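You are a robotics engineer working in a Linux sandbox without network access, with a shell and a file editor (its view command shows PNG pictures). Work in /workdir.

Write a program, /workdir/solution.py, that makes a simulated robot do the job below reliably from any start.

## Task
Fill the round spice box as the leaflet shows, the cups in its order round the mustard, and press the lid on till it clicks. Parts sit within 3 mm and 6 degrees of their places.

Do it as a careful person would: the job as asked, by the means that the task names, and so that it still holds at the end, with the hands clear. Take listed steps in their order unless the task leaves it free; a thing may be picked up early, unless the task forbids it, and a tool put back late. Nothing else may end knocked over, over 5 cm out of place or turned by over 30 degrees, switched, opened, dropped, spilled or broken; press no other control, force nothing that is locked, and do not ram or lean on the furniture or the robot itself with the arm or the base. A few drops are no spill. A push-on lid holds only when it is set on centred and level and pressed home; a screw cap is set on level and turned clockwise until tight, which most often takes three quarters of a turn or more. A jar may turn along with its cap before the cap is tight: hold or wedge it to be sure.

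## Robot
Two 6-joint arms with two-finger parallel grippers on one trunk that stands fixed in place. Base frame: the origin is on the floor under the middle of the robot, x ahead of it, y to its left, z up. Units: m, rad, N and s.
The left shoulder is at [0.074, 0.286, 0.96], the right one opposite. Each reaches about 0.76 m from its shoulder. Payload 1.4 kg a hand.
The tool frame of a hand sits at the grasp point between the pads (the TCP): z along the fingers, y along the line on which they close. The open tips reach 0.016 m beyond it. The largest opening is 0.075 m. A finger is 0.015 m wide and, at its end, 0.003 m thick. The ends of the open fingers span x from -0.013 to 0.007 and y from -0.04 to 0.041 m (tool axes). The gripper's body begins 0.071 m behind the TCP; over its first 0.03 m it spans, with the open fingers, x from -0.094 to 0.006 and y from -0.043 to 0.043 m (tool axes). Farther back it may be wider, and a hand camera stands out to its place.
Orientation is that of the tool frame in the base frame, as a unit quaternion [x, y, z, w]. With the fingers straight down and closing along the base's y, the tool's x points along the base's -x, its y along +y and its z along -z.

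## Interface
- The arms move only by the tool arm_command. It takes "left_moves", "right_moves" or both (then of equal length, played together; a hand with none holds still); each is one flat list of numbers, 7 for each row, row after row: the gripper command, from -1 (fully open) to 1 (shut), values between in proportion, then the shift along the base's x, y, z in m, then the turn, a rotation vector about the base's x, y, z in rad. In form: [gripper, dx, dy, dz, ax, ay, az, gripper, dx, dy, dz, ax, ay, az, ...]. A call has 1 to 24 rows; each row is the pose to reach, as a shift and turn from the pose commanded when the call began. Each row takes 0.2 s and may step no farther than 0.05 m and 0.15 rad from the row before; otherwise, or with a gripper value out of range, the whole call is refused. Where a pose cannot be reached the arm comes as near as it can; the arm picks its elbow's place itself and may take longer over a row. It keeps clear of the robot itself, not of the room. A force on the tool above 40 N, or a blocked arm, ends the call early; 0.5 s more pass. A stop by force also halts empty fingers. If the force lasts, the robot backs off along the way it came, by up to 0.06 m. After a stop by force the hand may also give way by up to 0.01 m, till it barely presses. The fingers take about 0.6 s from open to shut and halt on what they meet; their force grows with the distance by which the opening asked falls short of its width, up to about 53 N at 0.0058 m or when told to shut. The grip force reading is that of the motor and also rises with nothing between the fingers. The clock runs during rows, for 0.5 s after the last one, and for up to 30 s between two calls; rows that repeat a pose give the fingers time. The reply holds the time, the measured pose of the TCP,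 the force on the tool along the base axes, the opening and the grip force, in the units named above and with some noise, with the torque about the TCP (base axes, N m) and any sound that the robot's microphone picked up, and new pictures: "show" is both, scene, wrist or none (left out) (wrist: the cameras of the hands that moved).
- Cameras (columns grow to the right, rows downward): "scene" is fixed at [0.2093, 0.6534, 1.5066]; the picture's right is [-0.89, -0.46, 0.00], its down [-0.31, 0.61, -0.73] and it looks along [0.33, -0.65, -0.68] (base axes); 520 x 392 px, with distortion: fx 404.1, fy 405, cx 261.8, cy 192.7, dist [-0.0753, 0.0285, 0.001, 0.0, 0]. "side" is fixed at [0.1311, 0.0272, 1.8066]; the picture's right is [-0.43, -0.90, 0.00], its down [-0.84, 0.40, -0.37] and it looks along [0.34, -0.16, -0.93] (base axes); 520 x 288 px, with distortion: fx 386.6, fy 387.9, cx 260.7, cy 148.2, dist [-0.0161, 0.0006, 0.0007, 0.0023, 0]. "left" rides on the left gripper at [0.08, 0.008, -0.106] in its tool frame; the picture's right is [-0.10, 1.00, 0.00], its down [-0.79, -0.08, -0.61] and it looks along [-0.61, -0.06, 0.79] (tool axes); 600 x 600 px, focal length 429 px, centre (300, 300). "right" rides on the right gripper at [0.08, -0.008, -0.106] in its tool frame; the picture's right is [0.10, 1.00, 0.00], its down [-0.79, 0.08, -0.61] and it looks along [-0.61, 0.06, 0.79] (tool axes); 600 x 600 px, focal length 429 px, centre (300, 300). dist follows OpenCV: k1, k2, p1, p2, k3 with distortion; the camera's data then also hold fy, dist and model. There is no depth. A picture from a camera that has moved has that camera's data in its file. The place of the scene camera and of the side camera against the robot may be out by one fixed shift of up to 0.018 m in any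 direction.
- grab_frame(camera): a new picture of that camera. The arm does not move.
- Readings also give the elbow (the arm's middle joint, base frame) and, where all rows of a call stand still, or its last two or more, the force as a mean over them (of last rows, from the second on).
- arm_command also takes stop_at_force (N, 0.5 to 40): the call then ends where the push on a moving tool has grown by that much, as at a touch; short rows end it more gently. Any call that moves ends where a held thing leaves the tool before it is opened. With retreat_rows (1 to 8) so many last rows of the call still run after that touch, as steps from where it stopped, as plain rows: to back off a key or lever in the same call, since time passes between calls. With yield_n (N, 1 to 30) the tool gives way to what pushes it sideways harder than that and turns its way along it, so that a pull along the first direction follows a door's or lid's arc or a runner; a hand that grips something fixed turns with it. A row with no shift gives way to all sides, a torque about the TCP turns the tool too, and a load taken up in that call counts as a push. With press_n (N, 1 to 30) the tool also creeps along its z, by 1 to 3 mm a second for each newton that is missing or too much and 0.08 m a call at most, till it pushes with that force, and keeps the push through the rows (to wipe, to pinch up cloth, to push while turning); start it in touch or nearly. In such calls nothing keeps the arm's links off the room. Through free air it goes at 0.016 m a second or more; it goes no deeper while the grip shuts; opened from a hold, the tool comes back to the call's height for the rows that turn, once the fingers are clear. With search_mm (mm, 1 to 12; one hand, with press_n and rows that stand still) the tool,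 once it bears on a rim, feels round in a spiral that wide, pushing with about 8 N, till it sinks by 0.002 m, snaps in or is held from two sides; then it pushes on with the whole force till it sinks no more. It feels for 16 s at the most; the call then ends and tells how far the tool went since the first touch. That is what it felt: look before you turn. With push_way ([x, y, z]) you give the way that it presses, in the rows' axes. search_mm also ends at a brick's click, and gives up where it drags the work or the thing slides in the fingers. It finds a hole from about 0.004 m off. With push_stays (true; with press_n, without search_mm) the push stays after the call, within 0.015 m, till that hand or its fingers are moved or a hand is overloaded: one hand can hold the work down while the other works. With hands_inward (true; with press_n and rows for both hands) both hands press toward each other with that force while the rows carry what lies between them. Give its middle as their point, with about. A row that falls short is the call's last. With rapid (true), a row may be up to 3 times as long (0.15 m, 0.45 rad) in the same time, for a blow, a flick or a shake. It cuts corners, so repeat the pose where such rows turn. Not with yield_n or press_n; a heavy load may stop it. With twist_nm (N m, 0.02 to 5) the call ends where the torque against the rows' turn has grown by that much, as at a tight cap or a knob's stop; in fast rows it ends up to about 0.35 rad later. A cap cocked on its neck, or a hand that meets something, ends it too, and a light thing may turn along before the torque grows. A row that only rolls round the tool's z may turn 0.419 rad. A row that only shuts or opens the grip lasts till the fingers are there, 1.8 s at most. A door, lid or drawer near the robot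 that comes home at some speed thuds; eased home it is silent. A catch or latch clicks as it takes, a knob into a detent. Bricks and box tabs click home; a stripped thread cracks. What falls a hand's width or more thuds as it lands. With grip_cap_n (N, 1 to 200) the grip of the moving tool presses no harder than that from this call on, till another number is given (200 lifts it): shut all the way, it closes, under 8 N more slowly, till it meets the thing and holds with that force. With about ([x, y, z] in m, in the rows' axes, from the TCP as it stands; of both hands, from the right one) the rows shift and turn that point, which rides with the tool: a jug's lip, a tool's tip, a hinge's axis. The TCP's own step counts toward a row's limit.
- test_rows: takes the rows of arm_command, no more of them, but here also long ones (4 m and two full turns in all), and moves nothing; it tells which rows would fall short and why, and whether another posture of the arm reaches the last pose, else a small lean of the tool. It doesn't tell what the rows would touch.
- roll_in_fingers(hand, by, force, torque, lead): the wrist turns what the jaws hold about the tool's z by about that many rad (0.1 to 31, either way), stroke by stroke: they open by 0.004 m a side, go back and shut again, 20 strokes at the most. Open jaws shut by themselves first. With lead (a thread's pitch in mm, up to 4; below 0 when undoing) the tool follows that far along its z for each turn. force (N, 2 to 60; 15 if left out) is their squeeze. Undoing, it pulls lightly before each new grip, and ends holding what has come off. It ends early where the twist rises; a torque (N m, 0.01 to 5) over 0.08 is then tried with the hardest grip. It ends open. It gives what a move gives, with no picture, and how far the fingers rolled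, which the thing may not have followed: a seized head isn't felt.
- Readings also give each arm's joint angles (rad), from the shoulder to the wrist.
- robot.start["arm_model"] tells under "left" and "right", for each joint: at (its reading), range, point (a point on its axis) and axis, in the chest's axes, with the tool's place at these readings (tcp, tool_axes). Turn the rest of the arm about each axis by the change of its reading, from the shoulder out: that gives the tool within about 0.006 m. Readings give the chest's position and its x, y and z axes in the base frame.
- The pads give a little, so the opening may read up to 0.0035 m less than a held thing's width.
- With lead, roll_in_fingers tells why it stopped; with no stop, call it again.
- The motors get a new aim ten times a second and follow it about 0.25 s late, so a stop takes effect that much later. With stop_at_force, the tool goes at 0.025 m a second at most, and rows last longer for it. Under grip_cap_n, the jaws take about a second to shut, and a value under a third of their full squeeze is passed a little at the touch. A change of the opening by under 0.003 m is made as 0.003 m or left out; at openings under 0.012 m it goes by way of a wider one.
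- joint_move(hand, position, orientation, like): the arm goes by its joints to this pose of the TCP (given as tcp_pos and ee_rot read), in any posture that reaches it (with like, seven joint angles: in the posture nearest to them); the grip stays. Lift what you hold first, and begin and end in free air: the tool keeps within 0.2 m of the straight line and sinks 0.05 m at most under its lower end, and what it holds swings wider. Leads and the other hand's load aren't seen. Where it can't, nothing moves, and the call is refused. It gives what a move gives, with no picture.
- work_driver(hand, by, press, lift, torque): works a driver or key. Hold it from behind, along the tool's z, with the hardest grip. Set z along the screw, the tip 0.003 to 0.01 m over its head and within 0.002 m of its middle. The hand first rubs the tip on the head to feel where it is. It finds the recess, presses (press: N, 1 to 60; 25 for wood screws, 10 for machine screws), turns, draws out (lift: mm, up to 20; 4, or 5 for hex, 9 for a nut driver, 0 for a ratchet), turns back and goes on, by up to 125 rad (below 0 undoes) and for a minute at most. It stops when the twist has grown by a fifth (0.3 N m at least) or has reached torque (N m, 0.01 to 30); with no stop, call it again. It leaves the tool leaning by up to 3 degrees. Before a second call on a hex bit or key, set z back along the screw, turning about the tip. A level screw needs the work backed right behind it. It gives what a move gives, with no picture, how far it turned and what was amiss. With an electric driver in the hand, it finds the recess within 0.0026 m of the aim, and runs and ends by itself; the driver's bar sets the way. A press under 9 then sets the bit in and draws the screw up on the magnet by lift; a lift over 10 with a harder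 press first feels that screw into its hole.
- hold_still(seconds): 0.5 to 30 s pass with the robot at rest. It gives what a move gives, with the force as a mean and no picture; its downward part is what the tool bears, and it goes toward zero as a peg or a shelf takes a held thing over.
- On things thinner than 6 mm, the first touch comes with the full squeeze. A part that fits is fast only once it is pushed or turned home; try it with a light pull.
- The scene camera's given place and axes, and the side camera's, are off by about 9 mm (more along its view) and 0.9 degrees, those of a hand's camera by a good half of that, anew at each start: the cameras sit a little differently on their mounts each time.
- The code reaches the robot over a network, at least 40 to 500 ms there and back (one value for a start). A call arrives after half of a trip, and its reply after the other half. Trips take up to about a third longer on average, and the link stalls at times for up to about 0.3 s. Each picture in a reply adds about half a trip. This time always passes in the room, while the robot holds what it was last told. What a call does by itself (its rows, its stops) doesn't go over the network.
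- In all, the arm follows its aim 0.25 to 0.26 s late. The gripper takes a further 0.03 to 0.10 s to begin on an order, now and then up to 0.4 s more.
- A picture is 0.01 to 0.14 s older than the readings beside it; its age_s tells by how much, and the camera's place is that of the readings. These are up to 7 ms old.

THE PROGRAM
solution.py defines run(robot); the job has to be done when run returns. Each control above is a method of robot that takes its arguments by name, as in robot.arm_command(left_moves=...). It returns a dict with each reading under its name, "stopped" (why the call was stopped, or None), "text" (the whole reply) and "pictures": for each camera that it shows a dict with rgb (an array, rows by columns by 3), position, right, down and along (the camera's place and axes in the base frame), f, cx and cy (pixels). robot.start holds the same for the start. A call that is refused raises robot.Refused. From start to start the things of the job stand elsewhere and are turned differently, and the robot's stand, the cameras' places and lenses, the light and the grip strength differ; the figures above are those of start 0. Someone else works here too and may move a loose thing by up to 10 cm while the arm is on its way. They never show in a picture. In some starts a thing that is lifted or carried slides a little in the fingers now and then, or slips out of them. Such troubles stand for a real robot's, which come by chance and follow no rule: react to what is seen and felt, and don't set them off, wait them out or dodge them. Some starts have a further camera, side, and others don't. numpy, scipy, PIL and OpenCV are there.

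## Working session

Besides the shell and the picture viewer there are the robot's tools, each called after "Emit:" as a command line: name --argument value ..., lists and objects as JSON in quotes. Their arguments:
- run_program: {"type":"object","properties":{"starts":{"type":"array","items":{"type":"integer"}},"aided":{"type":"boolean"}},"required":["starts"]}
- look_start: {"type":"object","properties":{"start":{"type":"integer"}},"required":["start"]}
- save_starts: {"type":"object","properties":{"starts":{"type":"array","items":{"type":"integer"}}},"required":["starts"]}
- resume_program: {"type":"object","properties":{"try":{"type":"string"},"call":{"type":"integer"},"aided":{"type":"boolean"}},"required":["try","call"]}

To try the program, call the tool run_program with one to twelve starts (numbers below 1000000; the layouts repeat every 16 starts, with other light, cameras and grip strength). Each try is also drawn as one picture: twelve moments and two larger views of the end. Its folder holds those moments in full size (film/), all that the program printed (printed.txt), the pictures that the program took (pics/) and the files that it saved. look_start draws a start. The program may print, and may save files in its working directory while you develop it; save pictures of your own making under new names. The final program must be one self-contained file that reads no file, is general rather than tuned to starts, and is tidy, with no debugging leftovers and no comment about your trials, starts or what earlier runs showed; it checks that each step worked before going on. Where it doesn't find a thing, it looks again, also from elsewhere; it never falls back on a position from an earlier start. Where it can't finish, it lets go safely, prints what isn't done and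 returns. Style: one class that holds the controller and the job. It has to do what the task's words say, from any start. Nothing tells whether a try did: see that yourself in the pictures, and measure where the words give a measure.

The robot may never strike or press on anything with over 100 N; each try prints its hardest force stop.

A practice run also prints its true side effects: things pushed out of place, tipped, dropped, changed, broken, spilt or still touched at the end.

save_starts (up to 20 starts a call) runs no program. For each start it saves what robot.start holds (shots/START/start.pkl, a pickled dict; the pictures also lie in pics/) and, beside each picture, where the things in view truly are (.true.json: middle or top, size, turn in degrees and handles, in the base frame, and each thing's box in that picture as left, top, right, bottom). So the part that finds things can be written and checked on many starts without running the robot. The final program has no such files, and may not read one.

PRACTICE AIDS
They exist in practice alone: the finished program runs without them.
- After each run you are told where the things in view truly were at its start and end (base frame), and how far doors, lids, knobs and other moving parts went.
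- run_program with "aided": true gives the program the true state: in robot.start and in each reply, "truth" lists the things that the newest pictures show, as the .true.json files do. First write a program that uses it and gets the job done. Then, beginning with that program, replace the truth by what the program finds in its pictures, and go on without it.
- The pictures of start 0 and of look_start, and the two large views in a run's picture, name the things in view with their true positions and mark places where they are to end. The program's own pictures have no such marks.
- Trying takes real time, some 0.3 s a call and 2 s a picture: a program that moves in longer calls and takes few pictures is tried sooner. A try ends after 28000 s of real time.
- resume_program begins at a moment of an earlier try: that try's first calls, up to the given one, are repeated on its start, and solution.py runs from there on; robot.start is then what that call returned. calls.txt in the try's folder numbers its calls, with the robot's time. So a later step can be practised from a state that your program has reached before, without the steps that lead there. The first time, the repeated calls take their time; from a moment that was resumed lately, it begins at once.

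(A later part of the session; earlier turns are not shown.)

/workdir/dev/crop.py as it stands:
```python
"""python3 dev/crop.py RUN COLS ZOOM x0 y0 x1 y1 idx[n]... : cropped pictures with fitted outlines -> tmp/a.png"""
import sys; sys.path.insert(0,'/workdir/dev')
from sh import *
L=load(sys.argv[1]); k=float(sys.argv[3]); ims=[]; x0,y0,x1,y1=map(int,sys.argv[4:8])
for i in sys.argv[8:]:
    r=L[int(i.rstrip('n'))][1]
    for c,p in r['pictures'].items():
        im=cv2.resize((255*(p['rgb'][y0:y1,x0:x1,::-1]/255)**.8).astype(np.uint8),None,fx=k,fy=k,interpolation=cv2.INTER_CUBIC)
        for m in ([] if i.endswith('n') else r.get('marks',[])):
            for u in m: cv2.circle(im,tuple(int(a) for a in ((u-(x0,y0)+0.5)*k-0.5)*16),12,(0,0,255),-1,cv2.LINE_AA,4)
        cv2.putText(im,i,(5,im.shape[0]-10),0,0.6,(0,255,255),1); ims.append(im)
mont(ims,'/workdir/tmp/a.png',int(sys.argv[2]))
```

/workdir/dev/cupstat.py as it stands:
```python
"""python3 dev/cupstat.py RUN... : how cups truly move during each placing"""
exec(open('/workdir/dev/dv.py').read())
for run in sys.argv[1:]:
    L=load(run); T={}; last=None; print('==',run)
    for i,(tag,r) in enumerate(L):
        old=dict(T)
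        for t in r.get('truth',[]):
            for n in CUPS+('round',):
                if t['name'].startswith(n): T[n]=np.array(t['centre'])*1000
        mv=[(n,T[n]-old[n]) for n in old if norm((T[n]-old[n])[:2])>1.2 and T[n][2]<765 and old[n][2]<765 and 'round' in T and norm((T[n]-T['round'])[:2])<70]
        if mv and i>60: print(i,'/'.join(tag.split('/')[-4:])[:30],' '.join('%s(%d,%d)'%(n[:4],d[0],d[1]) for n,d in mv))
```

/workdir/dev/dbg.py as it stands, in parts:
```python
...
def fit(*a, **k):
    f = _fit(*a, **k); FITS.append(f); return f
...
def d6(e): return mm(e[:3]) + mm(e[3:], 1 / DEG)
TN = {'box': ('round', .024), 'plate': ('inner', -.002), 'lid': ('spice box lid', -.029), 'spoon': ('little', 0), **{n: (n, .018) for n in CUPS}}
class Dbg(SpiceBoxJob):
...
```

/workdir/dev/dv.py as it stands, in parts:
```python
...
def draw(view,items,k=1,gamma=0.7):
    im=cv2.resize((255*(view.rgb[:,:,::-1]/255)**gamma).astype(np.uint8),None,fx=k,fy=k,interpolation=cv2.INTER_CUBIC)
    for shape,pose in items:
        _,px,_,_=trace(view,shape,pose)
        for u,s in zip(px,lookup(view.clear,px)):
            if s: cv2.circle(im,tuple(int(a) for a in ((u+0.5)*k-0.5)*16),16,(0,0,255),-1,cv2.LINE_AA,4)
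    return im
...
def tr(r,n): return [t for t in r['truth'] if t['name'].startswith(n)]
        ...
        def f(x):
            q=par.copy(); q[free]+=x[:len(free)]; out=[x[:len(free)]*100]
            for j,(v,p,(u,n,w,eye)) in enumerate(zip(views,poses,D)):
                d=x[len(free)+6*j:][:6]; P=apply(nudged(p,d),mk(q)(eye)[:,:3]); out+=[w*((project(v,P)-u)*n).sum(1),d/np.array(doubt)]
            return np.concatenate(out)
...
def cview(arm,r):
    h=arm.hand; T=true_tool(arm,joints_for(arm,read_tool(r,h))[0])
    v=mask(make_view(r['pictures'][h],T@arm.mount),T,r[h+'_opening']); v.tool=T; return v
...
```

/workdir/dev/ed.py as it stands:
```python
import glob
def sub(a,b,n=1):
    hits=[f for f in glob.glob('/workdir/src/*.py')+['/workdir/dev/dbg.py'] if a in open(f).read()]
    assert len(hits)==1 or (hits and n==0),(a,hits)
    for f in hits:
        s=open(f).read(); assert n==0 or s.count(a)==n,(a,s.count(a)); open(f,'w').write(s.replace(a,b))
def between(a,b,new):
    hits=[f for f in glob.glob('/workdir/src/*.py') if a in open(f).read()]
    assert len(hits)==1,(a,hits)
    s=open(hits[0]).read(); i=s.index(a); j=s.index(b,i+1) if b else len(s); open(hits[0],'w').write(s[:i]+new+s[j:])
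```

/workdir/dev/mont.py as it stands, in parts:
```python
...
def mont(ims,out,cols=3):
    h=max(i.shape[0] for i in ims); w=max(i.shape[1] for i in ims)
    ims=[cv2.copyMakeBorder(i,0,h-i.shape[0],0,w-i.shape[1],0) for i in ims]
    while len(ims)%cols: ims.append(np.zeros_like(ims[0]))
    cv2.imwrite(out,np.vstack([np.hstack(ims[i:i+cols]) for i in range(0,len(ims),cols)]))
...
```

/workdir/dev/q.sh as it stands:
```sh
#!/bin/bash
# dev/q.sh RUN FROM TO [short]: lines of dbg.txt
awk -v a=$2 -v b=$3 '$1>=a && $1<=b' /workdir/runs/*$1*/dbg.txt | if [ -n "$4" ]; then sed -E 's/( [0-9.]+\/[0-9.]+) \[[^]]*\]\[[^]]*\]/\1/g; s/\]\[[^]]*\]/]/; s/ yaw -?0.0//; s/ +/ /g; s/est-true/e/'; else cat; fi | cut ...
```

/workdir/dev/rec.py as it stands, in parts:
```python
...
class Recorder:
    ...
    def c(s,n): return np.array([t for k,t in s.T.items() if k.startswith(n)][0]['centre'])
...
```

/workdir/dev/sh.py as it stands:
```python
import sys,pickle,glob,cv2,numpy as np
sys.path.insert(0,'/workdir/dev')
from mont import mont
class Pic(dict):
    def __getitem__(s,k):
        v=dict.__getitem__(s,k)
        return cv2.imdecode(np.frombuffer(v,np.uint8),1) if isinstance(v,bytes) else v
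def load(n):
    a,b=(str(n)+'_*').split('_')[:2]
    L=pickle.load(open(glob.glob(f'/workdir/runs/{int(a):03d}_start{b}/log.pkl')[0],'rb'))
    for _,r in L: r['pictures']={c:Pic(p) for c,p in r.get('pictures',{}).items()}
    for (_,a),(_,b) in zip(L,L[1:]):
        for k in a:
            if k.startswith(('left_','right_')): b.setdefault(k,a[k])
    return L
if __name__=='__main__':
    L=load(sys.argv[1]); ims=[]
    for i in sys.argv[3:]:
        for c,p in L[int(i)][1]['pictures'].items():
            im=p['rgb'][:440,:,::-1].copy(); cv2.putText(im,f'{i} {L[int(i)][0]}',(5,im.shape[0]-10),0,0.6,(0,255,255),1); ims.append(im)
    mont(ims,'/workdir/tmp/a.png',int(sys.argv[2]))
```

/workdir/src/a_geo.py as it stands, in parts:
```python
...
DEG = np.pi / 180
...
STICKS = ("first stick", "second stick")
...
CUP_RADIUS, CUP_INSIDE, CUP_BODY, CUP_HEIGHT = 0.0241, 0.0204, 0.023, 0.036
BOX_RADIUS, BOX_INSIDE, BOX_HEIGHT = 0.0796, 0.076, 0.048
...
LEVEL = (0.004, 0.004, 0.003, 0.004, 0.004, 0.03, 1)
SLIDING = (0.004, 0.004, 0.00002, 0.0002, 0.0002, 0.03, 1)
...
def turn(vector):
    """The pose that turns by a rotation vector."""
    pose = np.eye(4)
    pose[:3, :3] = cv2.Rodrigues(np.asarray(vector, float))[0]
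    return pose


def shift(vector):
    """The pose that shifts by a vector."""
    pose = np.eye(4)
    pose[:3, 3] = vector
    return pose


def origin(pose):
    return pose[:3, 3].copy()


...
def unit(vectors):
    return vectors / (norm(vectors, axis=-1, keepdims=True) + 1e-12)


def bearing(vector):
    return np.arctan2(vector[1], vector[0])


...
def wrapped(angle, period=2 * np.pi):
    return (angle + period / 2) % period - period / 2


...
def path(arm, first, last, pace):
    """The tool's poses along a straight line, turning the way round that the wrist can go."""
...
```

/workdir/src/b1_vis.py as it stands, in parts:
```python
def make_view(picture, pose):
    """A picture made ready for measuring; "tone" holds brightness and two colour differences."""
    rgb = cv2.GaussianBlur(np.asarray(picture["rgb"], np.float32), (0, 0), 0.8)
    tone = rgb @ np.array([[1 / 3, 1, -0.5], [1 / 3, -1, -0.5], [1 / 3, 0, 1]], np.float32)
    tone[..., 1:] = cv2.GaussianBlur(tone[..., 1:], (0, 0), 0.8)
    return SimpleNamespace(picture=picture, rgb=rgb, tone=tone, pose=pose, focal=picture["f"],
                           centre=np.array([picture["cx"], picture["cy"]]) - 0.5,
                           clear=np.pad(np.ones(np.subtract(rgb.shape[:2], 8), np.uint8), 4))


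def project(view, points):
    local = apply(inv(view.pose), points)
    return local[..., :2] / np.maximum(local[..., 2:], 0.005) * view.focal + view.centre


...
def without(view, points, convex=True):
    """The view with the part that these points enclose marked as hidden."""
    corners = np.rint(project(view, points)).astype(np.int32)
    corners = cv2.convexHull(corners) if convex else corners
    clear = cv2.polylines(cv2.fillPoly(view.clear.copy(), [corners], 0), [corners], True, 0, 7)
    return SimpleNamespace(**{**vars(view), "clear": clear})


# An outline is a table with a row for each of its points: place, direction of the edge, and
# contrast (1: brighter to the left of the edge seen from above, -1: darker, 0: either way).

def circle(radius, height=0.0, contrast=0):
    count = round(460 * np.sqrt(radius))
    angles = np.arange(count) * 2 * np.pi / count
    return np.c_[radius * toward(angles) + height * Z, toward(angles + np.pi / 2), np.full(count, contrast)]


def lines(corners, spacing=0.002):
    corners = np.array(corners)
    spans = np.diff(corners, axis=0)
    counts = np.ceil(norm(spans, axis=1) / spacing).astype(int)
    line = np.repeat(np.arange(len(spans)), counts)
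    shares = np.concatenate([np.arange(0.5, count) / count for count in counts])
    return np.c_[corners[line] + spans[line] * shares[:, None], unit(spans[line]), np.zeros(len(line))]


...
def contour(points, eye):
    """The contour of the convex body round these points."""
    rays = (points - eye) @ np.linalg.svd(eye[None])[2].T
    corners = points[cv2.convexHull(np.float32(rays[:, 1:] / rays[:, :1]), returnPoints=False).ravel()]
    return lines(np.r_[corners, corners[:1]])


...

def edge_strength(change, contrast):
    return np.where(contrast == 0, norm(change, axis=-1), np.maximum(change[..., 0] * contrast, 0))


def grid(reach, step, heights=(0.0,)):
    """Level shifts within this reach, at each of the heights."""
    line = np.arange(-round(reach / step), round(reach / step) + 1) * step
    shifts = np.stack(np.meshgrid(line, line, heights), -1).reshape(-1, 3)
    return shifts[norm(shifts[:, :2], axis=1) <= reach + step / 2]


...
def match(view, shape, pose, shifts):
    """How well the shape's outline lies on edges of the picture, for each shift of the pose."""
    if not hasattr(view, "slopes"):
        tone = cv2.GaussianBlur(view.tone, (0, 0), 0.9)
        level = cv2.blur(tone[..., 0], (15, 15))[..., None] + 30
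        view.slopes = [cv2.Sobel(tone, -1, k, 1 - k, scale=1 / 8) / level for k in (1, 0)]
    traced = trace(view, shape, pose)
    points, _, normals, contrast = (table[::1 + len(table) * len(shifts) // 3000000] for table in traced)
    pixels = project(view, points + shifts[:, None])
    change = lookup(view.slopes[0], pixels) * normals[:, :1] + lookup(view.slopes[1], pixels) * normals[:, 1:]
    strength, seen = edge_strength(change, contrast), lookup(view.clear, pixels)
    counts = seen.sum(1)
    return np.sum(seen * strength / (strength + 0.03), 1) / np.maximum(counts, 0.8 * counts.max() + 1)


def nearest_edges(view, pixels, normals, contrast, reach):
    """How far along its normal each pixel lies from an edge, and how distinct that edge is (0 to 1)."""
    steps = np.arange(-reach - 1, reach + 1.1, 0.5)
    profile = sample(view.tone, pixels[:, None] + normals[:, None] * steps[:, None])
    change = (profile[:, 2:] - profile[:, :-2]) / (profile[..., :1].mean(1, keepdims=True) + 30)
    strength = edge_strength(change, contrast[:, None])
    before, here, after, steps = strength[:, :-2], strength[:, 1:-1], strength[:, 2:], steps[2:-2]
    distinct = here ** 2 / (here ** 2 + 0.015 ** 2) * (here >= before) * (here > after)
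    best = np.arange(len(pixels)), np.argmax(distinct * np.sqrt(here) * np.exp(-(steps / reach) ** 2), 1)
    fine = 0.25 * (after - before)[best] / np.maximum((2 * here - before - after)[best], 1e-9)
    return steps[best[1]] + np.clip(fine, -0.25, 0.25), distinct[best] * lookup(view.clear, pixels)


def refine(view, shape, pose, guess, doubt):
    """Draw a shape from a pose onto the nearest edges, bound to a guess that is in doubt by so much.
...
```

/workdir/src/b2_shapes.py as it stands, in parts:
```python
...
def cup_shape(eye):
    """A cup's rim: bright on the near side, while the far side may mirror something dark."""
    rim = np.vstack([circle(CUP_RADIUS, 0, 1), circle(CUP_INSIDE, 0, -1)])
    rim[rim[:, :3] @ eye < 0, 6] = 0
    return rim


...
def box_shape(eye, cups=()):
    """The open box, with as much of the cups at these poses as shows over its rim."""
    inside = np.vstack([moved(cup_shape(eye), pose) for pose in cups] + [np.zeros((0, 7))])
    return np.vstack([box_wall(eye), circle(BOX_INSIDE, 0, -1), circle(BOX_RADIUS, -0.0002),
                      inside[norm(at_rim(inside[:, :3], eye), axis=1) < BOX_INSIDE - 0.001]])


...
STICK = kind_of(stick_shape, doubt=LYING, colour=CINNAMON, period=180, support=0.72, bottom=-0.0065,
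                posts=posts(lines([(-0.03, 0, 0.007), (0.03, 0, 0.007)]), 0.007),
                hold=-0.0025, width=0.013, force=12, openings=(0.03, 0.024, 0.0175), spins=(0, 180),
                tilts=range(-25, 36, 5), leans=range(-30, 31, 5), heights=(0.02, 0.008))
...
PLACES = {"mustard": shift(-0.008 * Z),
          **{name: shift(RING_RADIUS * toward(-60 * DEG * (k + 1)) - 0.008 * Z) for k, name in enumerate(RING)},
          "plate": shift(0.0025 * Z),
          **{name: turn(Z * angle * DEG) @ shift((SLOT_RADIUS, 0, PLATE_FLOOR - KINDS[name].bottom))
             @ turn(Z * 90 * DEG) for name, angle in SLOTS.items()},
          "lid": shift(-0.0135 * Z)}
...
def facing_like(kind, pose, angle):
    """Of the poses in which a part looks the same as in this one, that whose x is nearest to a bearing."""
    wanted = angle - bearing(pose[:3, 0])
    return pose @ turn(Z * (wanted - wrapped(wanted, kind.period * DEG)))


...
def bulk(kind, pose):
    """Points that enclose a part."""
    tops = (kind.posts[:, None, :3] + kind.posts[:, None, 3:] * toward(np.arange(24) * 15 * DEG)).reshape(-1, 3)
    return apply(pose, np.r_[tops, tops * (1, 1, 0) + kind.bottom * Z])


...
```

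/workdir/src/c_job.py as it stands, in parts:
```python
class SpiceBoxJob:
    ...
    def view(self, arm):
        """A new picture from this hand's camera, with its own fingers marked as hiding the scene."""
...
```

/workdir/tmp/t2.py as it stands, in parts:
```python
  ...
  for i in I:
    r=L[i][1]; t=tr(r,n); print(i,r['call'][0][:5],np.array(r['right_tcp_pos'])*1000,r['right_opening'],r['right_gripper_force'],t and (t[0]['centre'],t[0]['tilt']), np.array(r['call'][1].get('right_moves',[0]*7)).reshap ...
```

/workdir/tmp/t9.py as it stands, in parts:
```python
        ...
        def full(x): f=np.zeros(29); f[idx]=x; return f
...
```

```bash
cd /workdir
for s in 2 3 4 5; do grep -A1 -E 'PICK (chana dal|fennel|cumin|turmeric|chilli|urad dal) try 1' runs/025_start$s/dbg.txt | grep plan | sed 's/ *plan op//' | tr '\n' ';'; echo; done; dev/q.sh 025_start3 298 314 s | cut -c1-110; python3 dev/crop.py 25_3 2 2 150 100 450 400 293n 311n; 
```

```text
134 0.07 tilt 16 lean 0 leeway 14.0;164 0.07 tilt 25 lean 0 leeway 141.4;194 0.07 tilt 15 lean 0 leeway 157.1;236 0.07 tilt 5 lean 0 leeway 131.1;276 0.07 tilt 5 lean 0 leeway 59.0;590 0.07 tilt 20 lean 0 leeway 132.8;
94 0.07 tilt 20 lean 0 leeway 24.3;128 0.07 tilt 25 lean 0 leeway 127.3;160 0.07 tilt 25 lean 0 leeway 134.7;194 0.07 tilt 30 lean 0 leeway 97.6;246 0.07 tilt 5 lean 0 leeway 68.1;280 0.07 tilt 20 lean 0 leeway 123.9;
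105 0.07 tilt 15 lean 0 leeway 20.2;135 0.07 tilt 25 lean 0 leeway 150.5;175 0.07 tilt 25 lean 0 leeway 117.3;207 0.07 tilt 25 lean 0 leeway 108.6;237 0.07 tilt 5 lean -0 leeway 58.3;273 0.07 tilt 20 lean -0 leeway 134.2;
103 0.07 tilt 15 lean 0 leeway 21.0;137 0.07 tilt 25 lean 0 leeway 150.2;177 0.07 tilt 25 lean 0 leeway 115.6;217 0.07 tilt 5 lean 0 leeway 142.1;259 0.07 tilt 5 lean 0 leeway 68.0;378 0.07 tilt 20 lean 0 leeway 125.0;
299 at [-1.9 -0.0 25.4] box 0.89/0.53 e [-0.4 -0.5 0.1] tilt 0 Fz 0
301 at [-0.8 0.7 26.3] box 0.90/0.51 e [-0.3 -0.6 0.1] tilt 0 Fz -0
303 at [0.4 0.8 10.0] box 0.88/0.57 e [0.0 0.3 -0.2] tilt 0 Fz 0
305 at [1.0 0.8 8.3] box 0.89/0.57 e [-0.5 0.4 -0.0] tilt 0 Fz 1
307 TOUCH [1.0 1.1 0.0] held [0.0 0.1 0.1][-0.2 0.3 -0.0] box 0.89/0.59 cumin 0.73/0.82 e [-0.4 0.6 -0.2] tilt
309 at [-1.1 -1.1 1.5] box 0.88/0.59 e [-0.5 0.4 0.2] tilt 0 Fz -0
311 at [0.2 0.3 0.1] box 0.88/0.59 e [-0.2 -0.2 -0.0] tilt 0 Fz 0
313 fingers 0.0515 0.052 0.1
```

View /workdir/tmp/a.png

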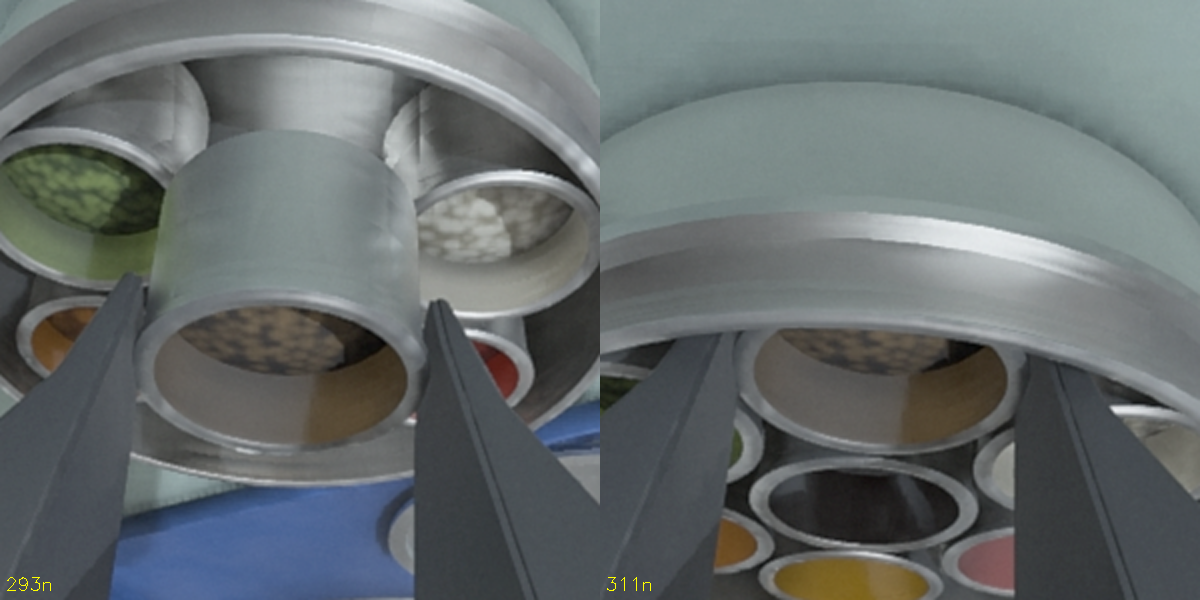

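```bash
cd /workdir && grep -E 'PICK|packed|LOST' runs/025_start3/dbg.txt | awk '$1>420 && $1<730' | sed -E 's/ +/ /g; s/est-true/e/; s/ tilt 0//' | cut -c1-125; dev/q.sh 025_start3 450 468 s | cut -c1-110;  dev/q.sh 025_start3 700 712 | sed -E 's/( [0-9.]+\/[0-9.]+) \[[^]]*\]\[[^]]*\]/\1/g' | cut -c1-130; echo; dev/q.sh 025_start5 305 331 s | cut -c1-100 | head -9;  dev/q.sh 025_start5 500 514 s | cut -c1-100
```

```text
434 PICK plate try 1 [418.3 285.6 759.5] t 852.7
470 packed plate False [0.7 1.5 1.2][-0.2 0.2 -0.6] e [-0.3 -0.6 1.6] yaw -0.3
473 PICK plate try 2 [419.3 58.0 796.9] t 932.5
488 LOST plate 0.78/0.84 [-0.2 0.0 -0.1][0.0 0.0 0.1] box 0.33/1.00 [-0.1 0.3 -0.8][-0.1 -0.2 -0.1]
496 packed plate True [-0.9 -0.7 0.1][-0.2 1.0 -0.0] e [-1.0 0.1 0.6] yaw 1.2
500 PICK spoon try 1 [622.6 -301.7 758.7] t 1002.3
530 packed spoon True [0.4 0.3 0.0][-0.0 -0.0 0.6] e [0.2 0.1 -0.2] yaw 0.0
534 PICK first stick try 1 [562.5 -291.8 754.7] t 1078.8
573 packed spoon True [0.4 0.3 0.0][-0.0 -0.0 0.5] e [0.2 0.1 -0.2] yaw -0.0
573 packed first stick True [-0.4 0.7 0.0][-0.0 -0.0 0.3] e [1.2 -0.1 -0.2] yaw -0.3
575 PICK second stick try 1 [562.7 -203.3 754.8] t 1160.5
614 packed spoon True [0.5 0.3 0.0][-0.0 -0.0 0.6] e [0.1 0.2 -0.2] yaw -0.2
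614 packed first stick True [-0.4 0.7 0.0][-0.0 -0.0 0.3] e [1.2 -0.3 -0.3] yaw -0.5
614 packed second stick False [2.7 -2.3 0.0][0.0 0.0 -0.9] e [0.0 1.8 -1.6] yaw -1.7 tilt 3
616 PICK second stick try 2 [398.5 98.8 800.9] t 1240.4
652 packed spoon True [0.3 0.3 0.0][-0.0 -0.0 0.5] e [-0.9 0.3 -0.1] yaw -0.2
652 packed first stick True [-0.7 0.5 -0.0][-0.0 -0.0 0.2] e [1.2 0.1 -0.3] yaw -0.5
652 packed second stick False [5.0 -3.7 0.0][0.0 0.0 -0.3] e [-5.6 -0.1 0.4] yaw -2.0
654 PICK second stick try 3 [403.5 100.2 799.8] t 1310.5
670 packed spoon True [0.4 0.3 0.0][-0.0 -0.0 0.6] e [0.1 -0.8 -0.2] yaw -0.2
670 packed first stick True [-0.5 0.8 0.0][-0.0 -0.0 0.3] e [1.3 -0.3 -0.4] yaw -0.5
670 packed second stick True [0.3 0.3 0.0][-0.0 -0.0 1.9] e [0.5 0.0 0.5] yaw 0.1
673 PICK lid try 1 [577.1 416.2 748.3] t 1363.0
719 packed lid False [-0.9 -0.5 2.1][-0.3 1.1 -0.2] e [1.2 1.1 1.6] yaw 0.0
722 PICK lid try 2 [418.9 60.0 781.7] t 1490.8
453 at [-2.7 3.0 19.3] plate 0.71/0.64 box 0.85/0.21 e [-0.8 -0.2 1.0] yaw 1.0 tilt 1 Fz -1
455 at [-1.8 -0.1 17.8] plate 0.70/0.66 box 0.83/0.20 e [0.0 0.5 1.3] yaw 0.2 tilt 2 Fz -1
457 at [0.7 0.5 17.4] plate 0.67/0.65 box 0.83/0.20 e [-0.1 -0.2 1.0] yaw 0.5 tilt 1 Fz -0
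459 at [-1.2 0.3 7.0] plate 0.71/0.64 box 0.86/0.11 e [-0.2 0.4 0.5] yaw 1.6 tilt 2 Fz -2
461 at [0.1 0.2 2.1] plate 0.69/0.64 box 0.89/0.11 e [0.2 0.2 0.6] yaw 1.0 tilt 2 Fz -1
463 at [0.2 0.3 2.8] plate 0.71/0.64 box 0.90/0.11 e [-0.7 0.2 0.3] yaw 0.4 tilt 2 Fz 1
465 at [0.7 -0.8 2.2] plate 0.66/0.64 box 0.91/0.11 e [-0.2 0.1 0.7] yaw 1.1 tilt 2 Fz 1
467 fingers 0.034 0.0338 0.1
700   at [-1.7 -2.3 36.2][0.7 0.4 -0.3]  lid 0.92/0.51 box 0.68/0.27 est-true [-1.2 -1.5 2.6] yaw 0.0 tilt 1 Fz -1
702   at [-0.7 -0.1 35.0][0.3 0.4 -0.4]  lid 0.93/0.51 box 0.68/0.27 est-true [-1.1 -1.6 2.5] yaw 0.0 tilt 1 Fz -0
704   at [-0.3 1.3 20.2][-0.1 0.1 0.2]  lid 0.90/0.59 box 0.89/0.17 est-true [-0.4 -0.7 1.7] yaw 0.0 tilt 1 Fz -1
706   at [-0.4 1.1 20.4][-0.2 0.1 0.1]  lid 0.90/0.59 box 0.86/0.17 est-true [-0.5 -0.9 1.9] yaw 0.0 tilt 1 Fz -2
708   at [0.1 1.3 13.0][-0.2 -0.0 -0.0]  lid 0.89/0.64 box 0.92/0.16 est-true [-1.0 -0.8 1.5] yaw 0.0 tilt 1 Fz -1
710   at [0.6 0.4 12.8][-0.2 -0.0 0.2]  lid 0.90/0.64 box 0.91/0.16 est-true [-0.4 -0.6 1.3] yaw 0.0 tilt 1 Fz -1
711 !! None ['the left tool went since the first touch: [0.0003, -0.0006, -0.0019]'] F [-2.5, 1.5, 8.1] op 0.0246
712 !! None ['the left tool went since the first touch: [0.0, -0.0005, -0.0002]'] F [-2.1, 0.6, 8.3] op 0.0246

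306 at [1.6 0.5 6.8] chana 0.84/0.93 Fz 5
308 at [1.4 0.5 6.6] chana 0.83/0.93 Fz 5
310 at [-0.9 -0.9 32.1] chana 0.83/1.00 Fz 1
312 at [-0.0 -0.7 36.9] chana 0.81/1.00 Fz 1
314 at [-2.0 -0.6 7.4] chana 0.85/0.95 Fz -0
316 at [-0.2 0.8 13.3] chana 0.82/0.97 Fz 0
318 at [-1.1 0.2 14.7] chana 0.81/1.00 Fz -1
320 at [0.7 1.0 5.6] chana 0.83/0.93 Fz 4
322 at [-0.3 0.5 4.2] chana 0.83/0.92 Fz 3
500 at [-0.9 0.3 40.0] spoon 0.97/1.00 Fz 0
502 at [1.1 1.3 20.9] spoon 0.95/1.00 Fz 0
504 at [-0.4 1.7 1.5] spoon 0.93/1.00 Fz 0
506 at [-1.8 0.7 0.6] spoon 0.94/1.00 Fz 1
508 at [1.1 0.3 0.7] spoon 0.97/1.00 Fz 0
510 fingers 0 0.0082 38.9
514 LOST spoon 0.57/0.63
514 STEER FAILED
```

```bash
cd /workdir && dev/q.sh 025_start3 575 612 s | cut -c1-125; dev/q.sh 025_start3 630 650 s | cut -c1-125; python3 dev/crop.py 25_5 2 2 150 130 450 400 514 514n; cp tmp/a.png tmp/b.png; python3 dev/crop.py 25_3 2 2 150 130 450 400 591 609; python3 -c "
import cv2,numpy as np
cv2.imwrite('tmp/a.png',np.vstack([cv2.imread('tmp/b.png'),cv2.imread('tmp/a.png')]))"
```

```text
575 notice second stick 1 True 0.99 0.99 0.99 0.99 0.99 0.51 0.50
575 PICK second stick try 1 [562.7 -203.3 754.8] t 1160.5
575 plan op 0.03 tilt 15 lean -0 leeway 17.6
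578 at [-1.5 0.4 37.3] secon 0.95/1.00 Fz -1
580 at [-0.8 0.4 20.6] secon 0.94/1.00 Fz -0
582 at [-1.8 0.3 -0.4] secon 0.93/1.00 Fz 1
584 at [-0.7 -0.2 -1.4] secon 0.93/1.00 Fz 1
586 fingers 0 0.0134 12.9
590 at [1.8 3.7 23.9] secon 0.86/0.51 plate 0.71/0.66 e [2.4 1.1 -1.8] yaw -0.8 tilt 1 Fz 0
592 at [0.5 1.9 21.1] secon 0.84/0.50 plate 0.73/0.66 e [2.1 1.3 -1.6] yaw -0.8 tilt 0 Fz -1
594 at [0.4 0.9 21.2] secon 0.84/0.51 plate 0.70/0.66 e [2.0 1.3 -1.5] yaw -0.9 tilt 0 Fz -0
596 at [1.5 2.4 10.8] plate 0.67/0.61 e [2.1 0.9 -1.9] yaw -0.9 tilt 0 Fz 1
598 at [0.9 1.4 8.8] plate 0.65/0.61 e [2.5 0.9 -1.9] yaw -0.9 tilt 0 Fz 0
600 at [-0.9 -1.5 4.5] plate 0.65/0.62 e [1.6 0.9 -2.3] yaw -0.9 tilt 1 Fz -1
602 at [-1.5 -1.3 7.4] plate 0.68/0.62 e [2.0 1.1 -2.4] yaw -0.8 tilt 0 Fz 0
604 at [-0.3 -0.8 8.4] plate 0.67/0.62 e [2.3 1.6 -2.4] yaw -0.9 tilt 0 Fz -0
606 TOUCH [2.6 0.8 0.0] held [2.2 1.0 -1.5][-0.1 0.1 0.2] plate 0.67/0.60 secon 0.79/0.51 e [4.1 2.2 -3.8] yaw -0.7 tilt 0 Fz
608 at [-0.1 -0.4 0.2] plate 0.67/0.61 e [4.4 2.0 -3.5] yaw -0.7 tilt 0 Fz -1
610 fingers 0.0175 0.0174 0.1
633 at [1.0 2.2 23.2] secon 0.88/0.57 plate 0.75/0.66 e [1.4 1.7 -2.5] yaw -1.0 tilt 2 Fz 0
635 at [0.1 -0.5 15.5] secon 0.80/0.57 plate 0.67/0.67 e [1.4 1.7 -2.3] yaw -0.8 tilt 1 Fz -0
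637 at [1.5 0.8 10.5] plate 0.68/0.64 e [1.8 1.2 -2.3] yaw -0.5 tilt 1 Fz 0
639 at [0.6 -1.3 4.2] plate 0.67/0.63 e [2.0 2.0 -1.6] yaw -0.8 tilt 1 Fz 0
641 at [0.6 -0.1 8.2] plate 0.66/0.63 e [2.1 1.4 -1.6] yaw -0.6 tilt 1 Fz -0
643 TOUCH [-1.0 -1.0 -0.0] held [-1.3 -0.6 1.4][-0.3 0.2 -0.1] plate 0.64/0.60 secon 0.89/0.55 e [0.4 1.4 -0.8] yaw -0.7 tilt
645 at [-0.9 -0.8 0.1] plate 0.66/0.60 e [0.6 1.5 -0.7] yaw -0.7 tilt 1 Fz 1
647 at [-0.3 -0.2 1.6] plate 0.64/0.60 e [0.2 1.2 -1.2] yaw -0.8 tilt 1 Fz 0
649 fingers 0.0175 0.0172 0.2Traceback (most recent call last):
  File "/workdir/dev/crop.py", line 12, in <module>
    mont(ims,'/workdir/tmp/a.png',int(sys.argv[2]))
    ~~~~^^^^^^^^^^^^^^^^^^^^^^^^^^^^^^^^^^^^^^^^^^^
  File "/workdir/dev/mont.py", line 3, in mont
    h=max(i.shape[0] for i in ims); w=max(i.shape[1] for i in ims)
ValueError: max() iterable argument is empty
```

View /workdir/tmp/a.png

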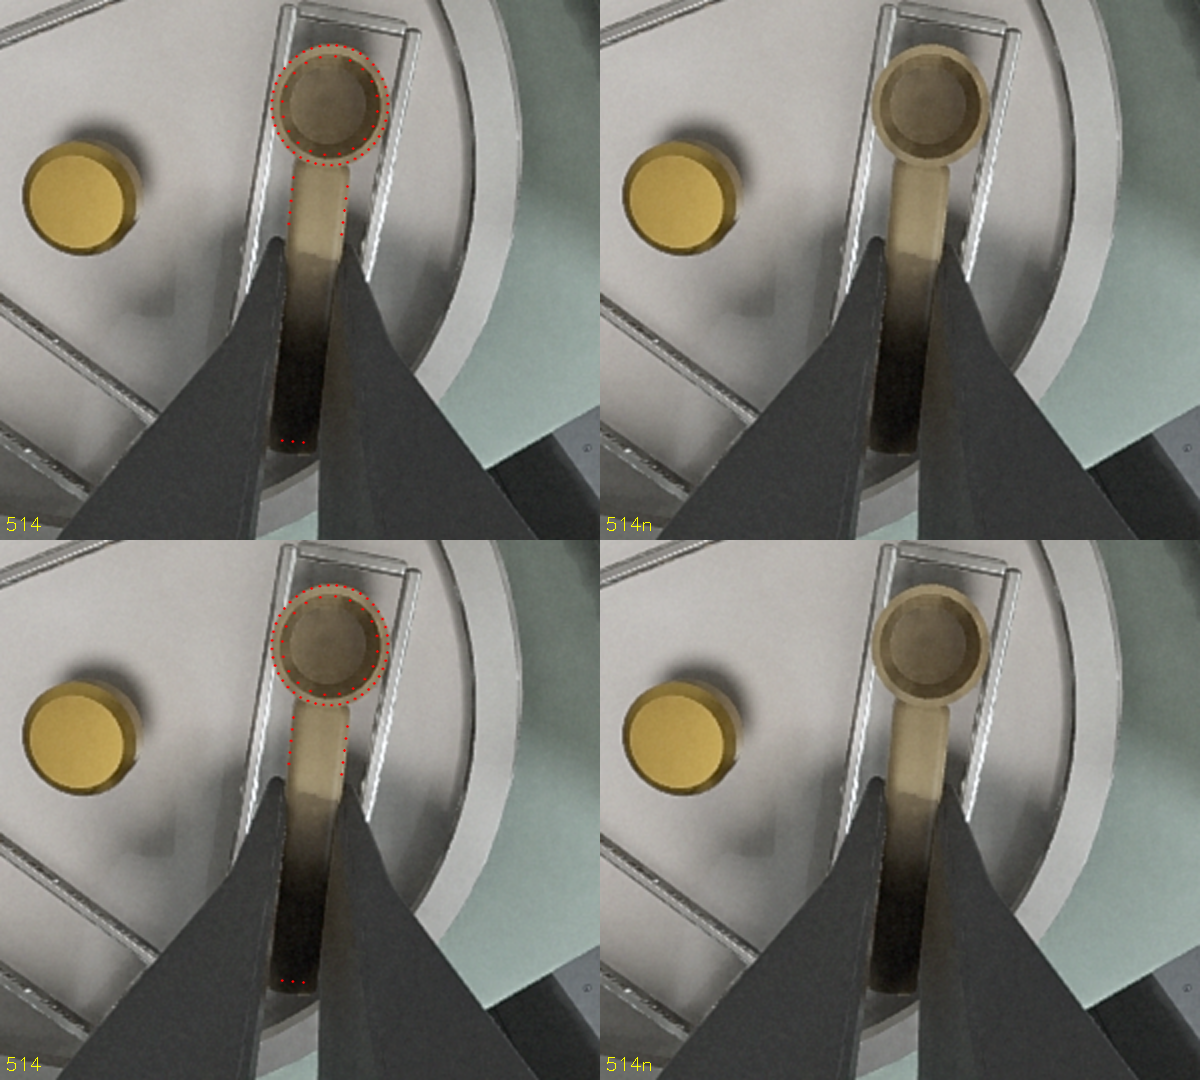

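```bash
cd /workdir
cat > tmp/t1.py <<'E'
exec(open('/workdir/dev/dv.py').read())
L=load('25_3'); ims=[]
for i in (614,652,670):
    S=pickle.loads(L[i][1]['state']); v=cview(S['right'],L[i][1]); v.steel=S['right'].steel
    P=S['poses']; im=draw(v,[(stick_shape,P[n]) for n in STICKS],3); c=(project(v,origin(P['second stick']))*3).astype(int)
    ims.append(im[c[1]-200:c[1]+200,c[0]-200:c[0]+200]); 
    place=P['plate']@PLACES['second stick']
    for d in (-.006,-.003,0,.003,.006):
        g=place@shift(d*Y); f=refine(v,stick_shape,g,place,SLIDING); print(i,d,'%.2f'%f.support,origin(inv(place)@f.pose)*1000, match(v,stick_shape,f.pose,np.zeros((1,3))))
mont(ims,'/workdir/tmp/a.png',3)
E
python3 tmp/t1.py
```

```text
614 -0.006 0.32 [ 0.81 -5.24 -0.08] [0.46]
614 -0.003 0.50 [ 0.85 -1.79 -0.02] [0.64]
614 0 0.71 [ 0.58 -0.64 -0.01] [0.65]
614 0.003 0.64 [0.   4.55 0.07] [0.52]
614 0.006 0.64 [0.06 7.02 0.11] [0.51]
652 -0.006 0.51 [-0.73 -3.26 -0.05] [0.55]
652 -0.003 0.69 [-0.12 -1.66 -0.02] [0.7]
652 0 0.71 [ 0.21 -0.66 -0.01] [0.72]
652 0.003 0.56 [0.51 4.46 0.06] [0.58]
652 0.006 0.58 [0.49 6.6  0.09] [0.51]
670 -0.006 0.35 [-1.12 -6.09 -0.1 ] [0.43]
670 -0.003 0.69 [-0.1  -1.76 -0.03] [0.71]
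670 0 0.78 [ 0.04 -0.58 -0.01] [0.72]
670 0.003 0.59 [0.57 4.56 0.08] [0.54]
670 0.006 0.54 [0.89 6.91 0.12] [0.51]
```

View /workdir/tmp/a.png

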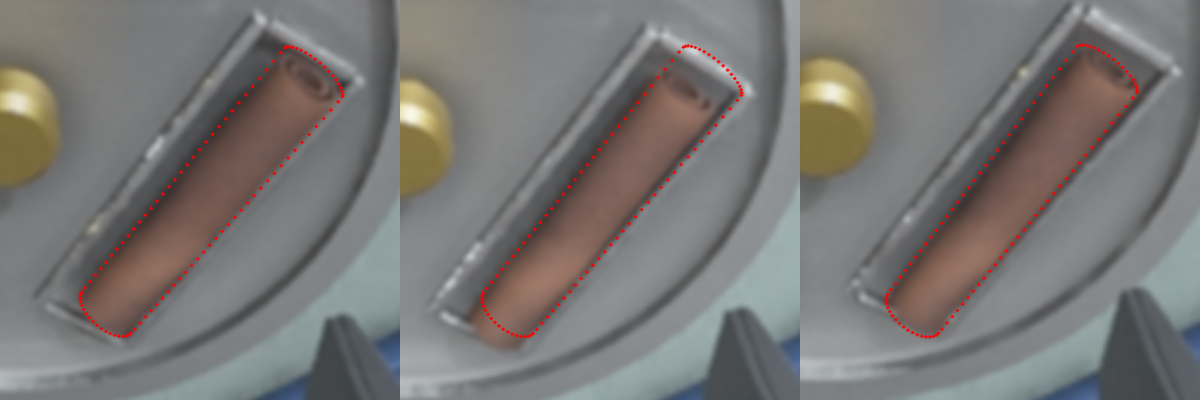

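```bash
cd /workdir; cat > tmp/t1.py <<'E'
exec(open('/workdir/dev/dv.py').read())
ims=[]
for run,I in (('25_3',(652,608)),('25_5',(514,)),('25_2',(823,))):
    L=load(run)
    for i in I:
        rgb=L[i][1]['pictures']['right']['rgb'][100:400,150:450]; f=cv2.GaussianBlur(np.float32(rgb),(0,0),1.0)
        w=np.log(f[...,0]+10)-np.log(f[...,2]+10)
        ims.append(np.vstack([rgb[...,::-1],cv2.cvtColor(np.clip(80+300*w,0,255).astype(np.uint8),cv2.COLOR_GRAY2BGR)]))
mont(ims,'/workdir/tmp/a.png',4)
E
python3 tmp/t1.py
```

```text
Traceback (most recent call last):
  File "/workdir/tmp/t1.py", line 6, in <module>
    rgb=L[i][1]['pictures']['right']['rgb'][100:400,150:450]; f=cv2.GaussianBlur(np.float32(rgb),(0,0),1.0)
        ~~~~~~~~~~~~~~~~~~~^^^^^^^^^
KeyError: 'right'
```

View /workdir/tmp/a.png

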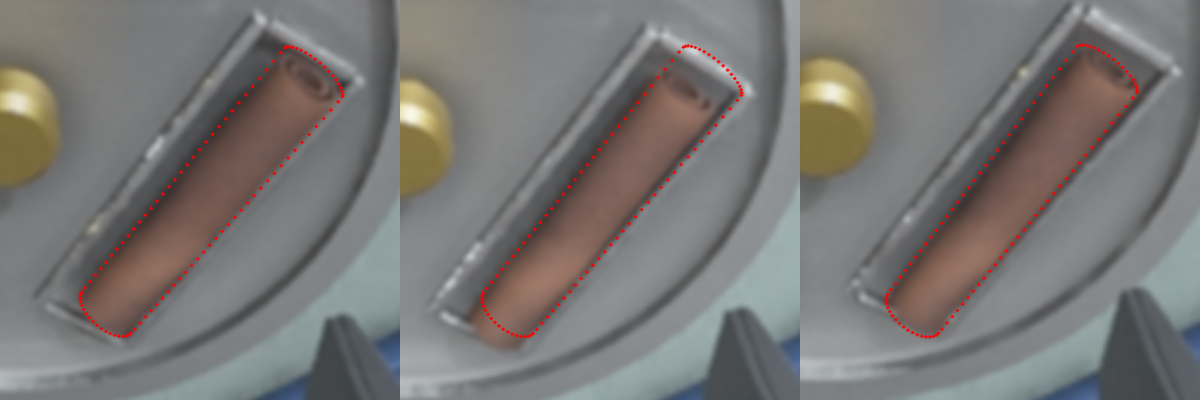

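```bash
cd /workdir && sed -i 's/(823,)/(822,)/' tmp/t1.py && python3 tmp/t1.py
```

```text
(no output)
```

View /workdir/tmp/a.png

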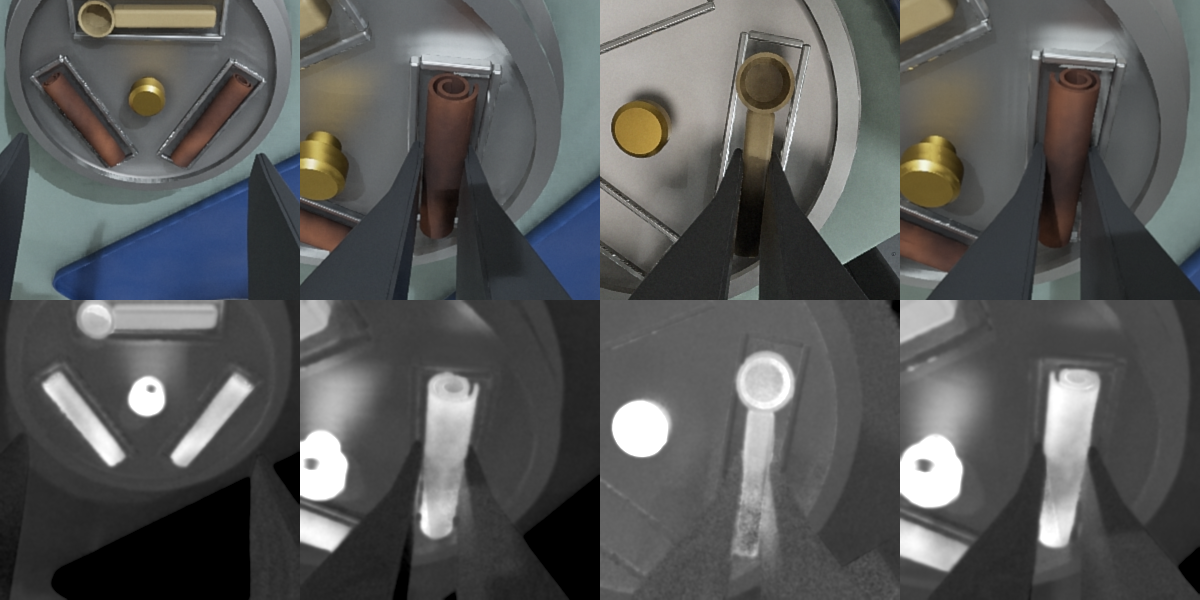

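```bash
cd /workdir && python3 - <<'E'
import sys; sys.path.insert(0,'dev')
from ed import *
sub('''"""A picture made ready for measuring; "tone" holds brightness and two colour differences."""''','''"""A picture made ready for measuring; "tone" holds brightness, two colour differences and warmth."""''')
sub('''    tone[..., 1:] = cv2.GaussianBlur''','''    tone = np.dstack([tone, np.log((rgb[..., 0] + 10) / (rgb[..., 2] + 10))])
    tone[..., 1:] = cv2.GaussianBlur''')
sub('''# contrast (1: brighter to the left of the edge seen from above, -1: darker, 0: either way).
''','''# contrast: how the left of the edge, seen from above, differs from its right.
DARKER, EITHER, BRIGHTER, WARMER = range(-1, 3)

''')
sub("def circle(radius, height=0.0, contrast=0):","def circle(radius, height=0.0, contrast=EITHER):")
sub("def lines(corners, spacing=0.002):","def lines(corners, spacing=0.002, contrast=EITHER):")
sub("unit(spans[line]), np.zeros(len(line))]","unit(spans[line]), np.full(len(line), contrast)]")
sub('''"""The contour of the convex body round these points."""''','''"""The contour of a warm-coloured convex body round these points."""''')
sub('''    return lines(np.r_[corners, corners[:1]])
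''','''    sense = 1 if np.cross(corners, np.roll(corners, -1, 0)).sum(0) @ eye > 0 else -1
    return lines(np.r_[corners, corners[:1]][::sense], contrast=WARMER)
''')
between("def edge_strength","def grid",'''def relative(change, brightness):
    """A change of tone, made independent of the light."""
    return change / np.where([True, True, True, False], brightness + 30, np.float32(1.5))


def edge_strength(change, contrast):
    signed = np.where(contrast == WARMER, change[..., 3], change[..., 0] * contrast)
    return np.where(contrast == EITHER, norm(change[..., :3], axis=-1), np.maximum(signed, 0))


''')
sub('''        level = cv2.blur(tone[..., 0], (15, 15))[..., None] + 30
        view.slopes = [cv2.Sobel(tone, -1, k, 1 - k, scale=1 / 8) / level for k in (1, 0)]''','''        brightness = cv2.blur(tone[..., 0], (15, 15))[..., None]
        view.slopes = [relative(cv2.Sobel(tone, -1, k, 1 - k, scale=1 / 8), brightness) for k in (1, 0)]''')
sub("change = (profile[:, 2:] - profile[:, :-2]) / (profile[..., :1].mean(1, keepdims=True) + 30)","change = relative(profile[:, 2:] - profile[:, :-2], profile[..., :1].mean(1, keepdims=True))")
sub("circle(CUP_RADIUS, 0, 1), circle(CUP_INSIDE, 0, -1)","circle(CUP_RADIUS, 0, BRIGHTER), circle(CUP_INSIDE, 0, DARKER)")
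sub("rim[rim[:, :3] @ eye < 0, 6] = 0","rim[rim[:, :3] @ eye < 0, 6] = EITHER")
sub("circle(BOX_INSIDE, 0, -1)","circle(BOX_INSIDE, 0, DARKER)")
E
cat > dev/bars.py <<'E'
"""dataset of views with the true poses of spoon and sticks (by way of the fitted plate) -> tmp/bars.pkl"""
exec(open('/workdir/dev/dv.py').read())
D=[]
for run in sys.argv[1:]:
    L=load(run); S=None
    for i,(tag,r) in enumerate(L):
        if 'state' in r: S=pickle.loads(r['state'])
        if not S or 'plate' not in S['packed'] or S['tries']['lid'] or 'right' not in r['pictures'] or not tr(r,'inner'): continue
        if 'place/look' in tag or tr(r,'spice box lid') and norm(np.subtract(tr(r,'spice box lid')[0]['centre'],tr(r,'inner')[0]['centre']))<.2: continue
        tp=np.array(tr(r,'inner')[0]['centre']); tp[2]=.7903
        its=[t for t in tr(r,'cinn')+tr(r,'little') if norm(t['centre']-tp)<.07]
        if not its: continue
        v=cview(S['right'],r); v.steel=S['right'].steel; m=v
        for t in its: m=without(m,bulk(STICK,shift(origin(S['poses']['plate'])+t['centre']-tp)@turn(Z*t['yaw']*DEG)))
        f=fit(m,plate_shape,S['poses']['plate'],LEVEL)
        if f.support<.55 or f.seen<.4: continue
        for t in its:
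            yaw=bearing(f.pose[:3,0]); dy=wrapped(yaw-tr(r,'inner')[0]['yaw']*DEG,np.pi/6)
            P_=f.pose@turn(Z*(dy-yaw))@shift(t['centre']-tp)@turn(Z*t['yaw']*DEG)
            if t['name'][0]=='l': P_=facing_like(STICK,P_,yaw+np.pi/2)
            D.append((run,i,t['name'][0],r['right_opening']<.03,dict(v.picture),v.pose,v.clear,P_,t['tilt']))
pickle.dump(D,open('/workdir/tmp/bars.pkl','wb')); print(len(D))
E
python3 dev/bars.py 25_2 25_3 25_4 25_5
cat > tmp/t1.py <<'E'
exec(open('/workdir/dev/dv.py').read())
D=pickle.load(open('/workdir/tmp/bars.pkl','rb'))
def mv(d):
    v=make_view(Pic(d[4]),d[5]); v.clear=d[6]; return v
ims=[]
for k,shape in (('c',stick_shape),('l',spoon_shape)):
  for held in (0,1):
    E=[];Sp=[]
    dd=[d for d in D if d[2]==k and d[3]==held and (not held or abs(origin(inv(d[5])@d[7])[0])<.012)]
    for j,d in enumerate(dd):
        v=mv(d); f=fit(v,shape,d[7],LEVEL); g=fit(v,shape,d[7],SLIDING)
        if f.seen<.3: continue
        E.append(np.r_[origin(inv(d[7])@f.pose)*1000,origin(inv(d[7])@g.pose)[:2]*1000,f.support,g.support])
        if j in (0,len(dd)//2,len(dd)-1):
            z=2 if held else 3; im=draw(v,[(shape,g.pose)],z); c=(project(v,origin(g.pose))*z).astype(int); ims.append(im[max(c[1]-200,0):c[1]+200,c[0]-100*(2-held):c[0]+100*(2-held)])
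    E=np.array(E); print(k,held,len(E),'mean',E.mean(0),'sd',E.std(0),'min',E[:,5:].min(0))
mont([np.hstack(ims[i:i+6][1:]) for i in (0,6)],'/workdir/tmp/a.png',1)
E
python3 tmp/t1.py
```

```text
270
c 0 38 mean [-1.32 -3.15 -3.71 -0.15 -1.04  0.85  0.7 ] sd [2.   3.16 1.83 1.06 0.46 0.08 0.15] min [0.66 0.32]
c 1 70 mean [-0.36 -0.51 -2.17 -0.06 -0.66  0.79  0.57] sd [2.07 0.46 0.85 0.71 0.57 0.09 0.11] min [0.5  0.31]
l 0 25 mean [-0.31 -0.3   1.51 -0.13  0.21  0.73  0.67] sd [0.51 0.67 1.36 0.49 0.46 0.09 0.07] min [0.48 0.45]
l 1 29 mean [ 0.17 -0.16 -0.34  0.28 -0.13  0.84  0.82] sd [0.74 0.65 0.67 0.67 0.67 0.09 0.12] min [0.63 0.42]
```

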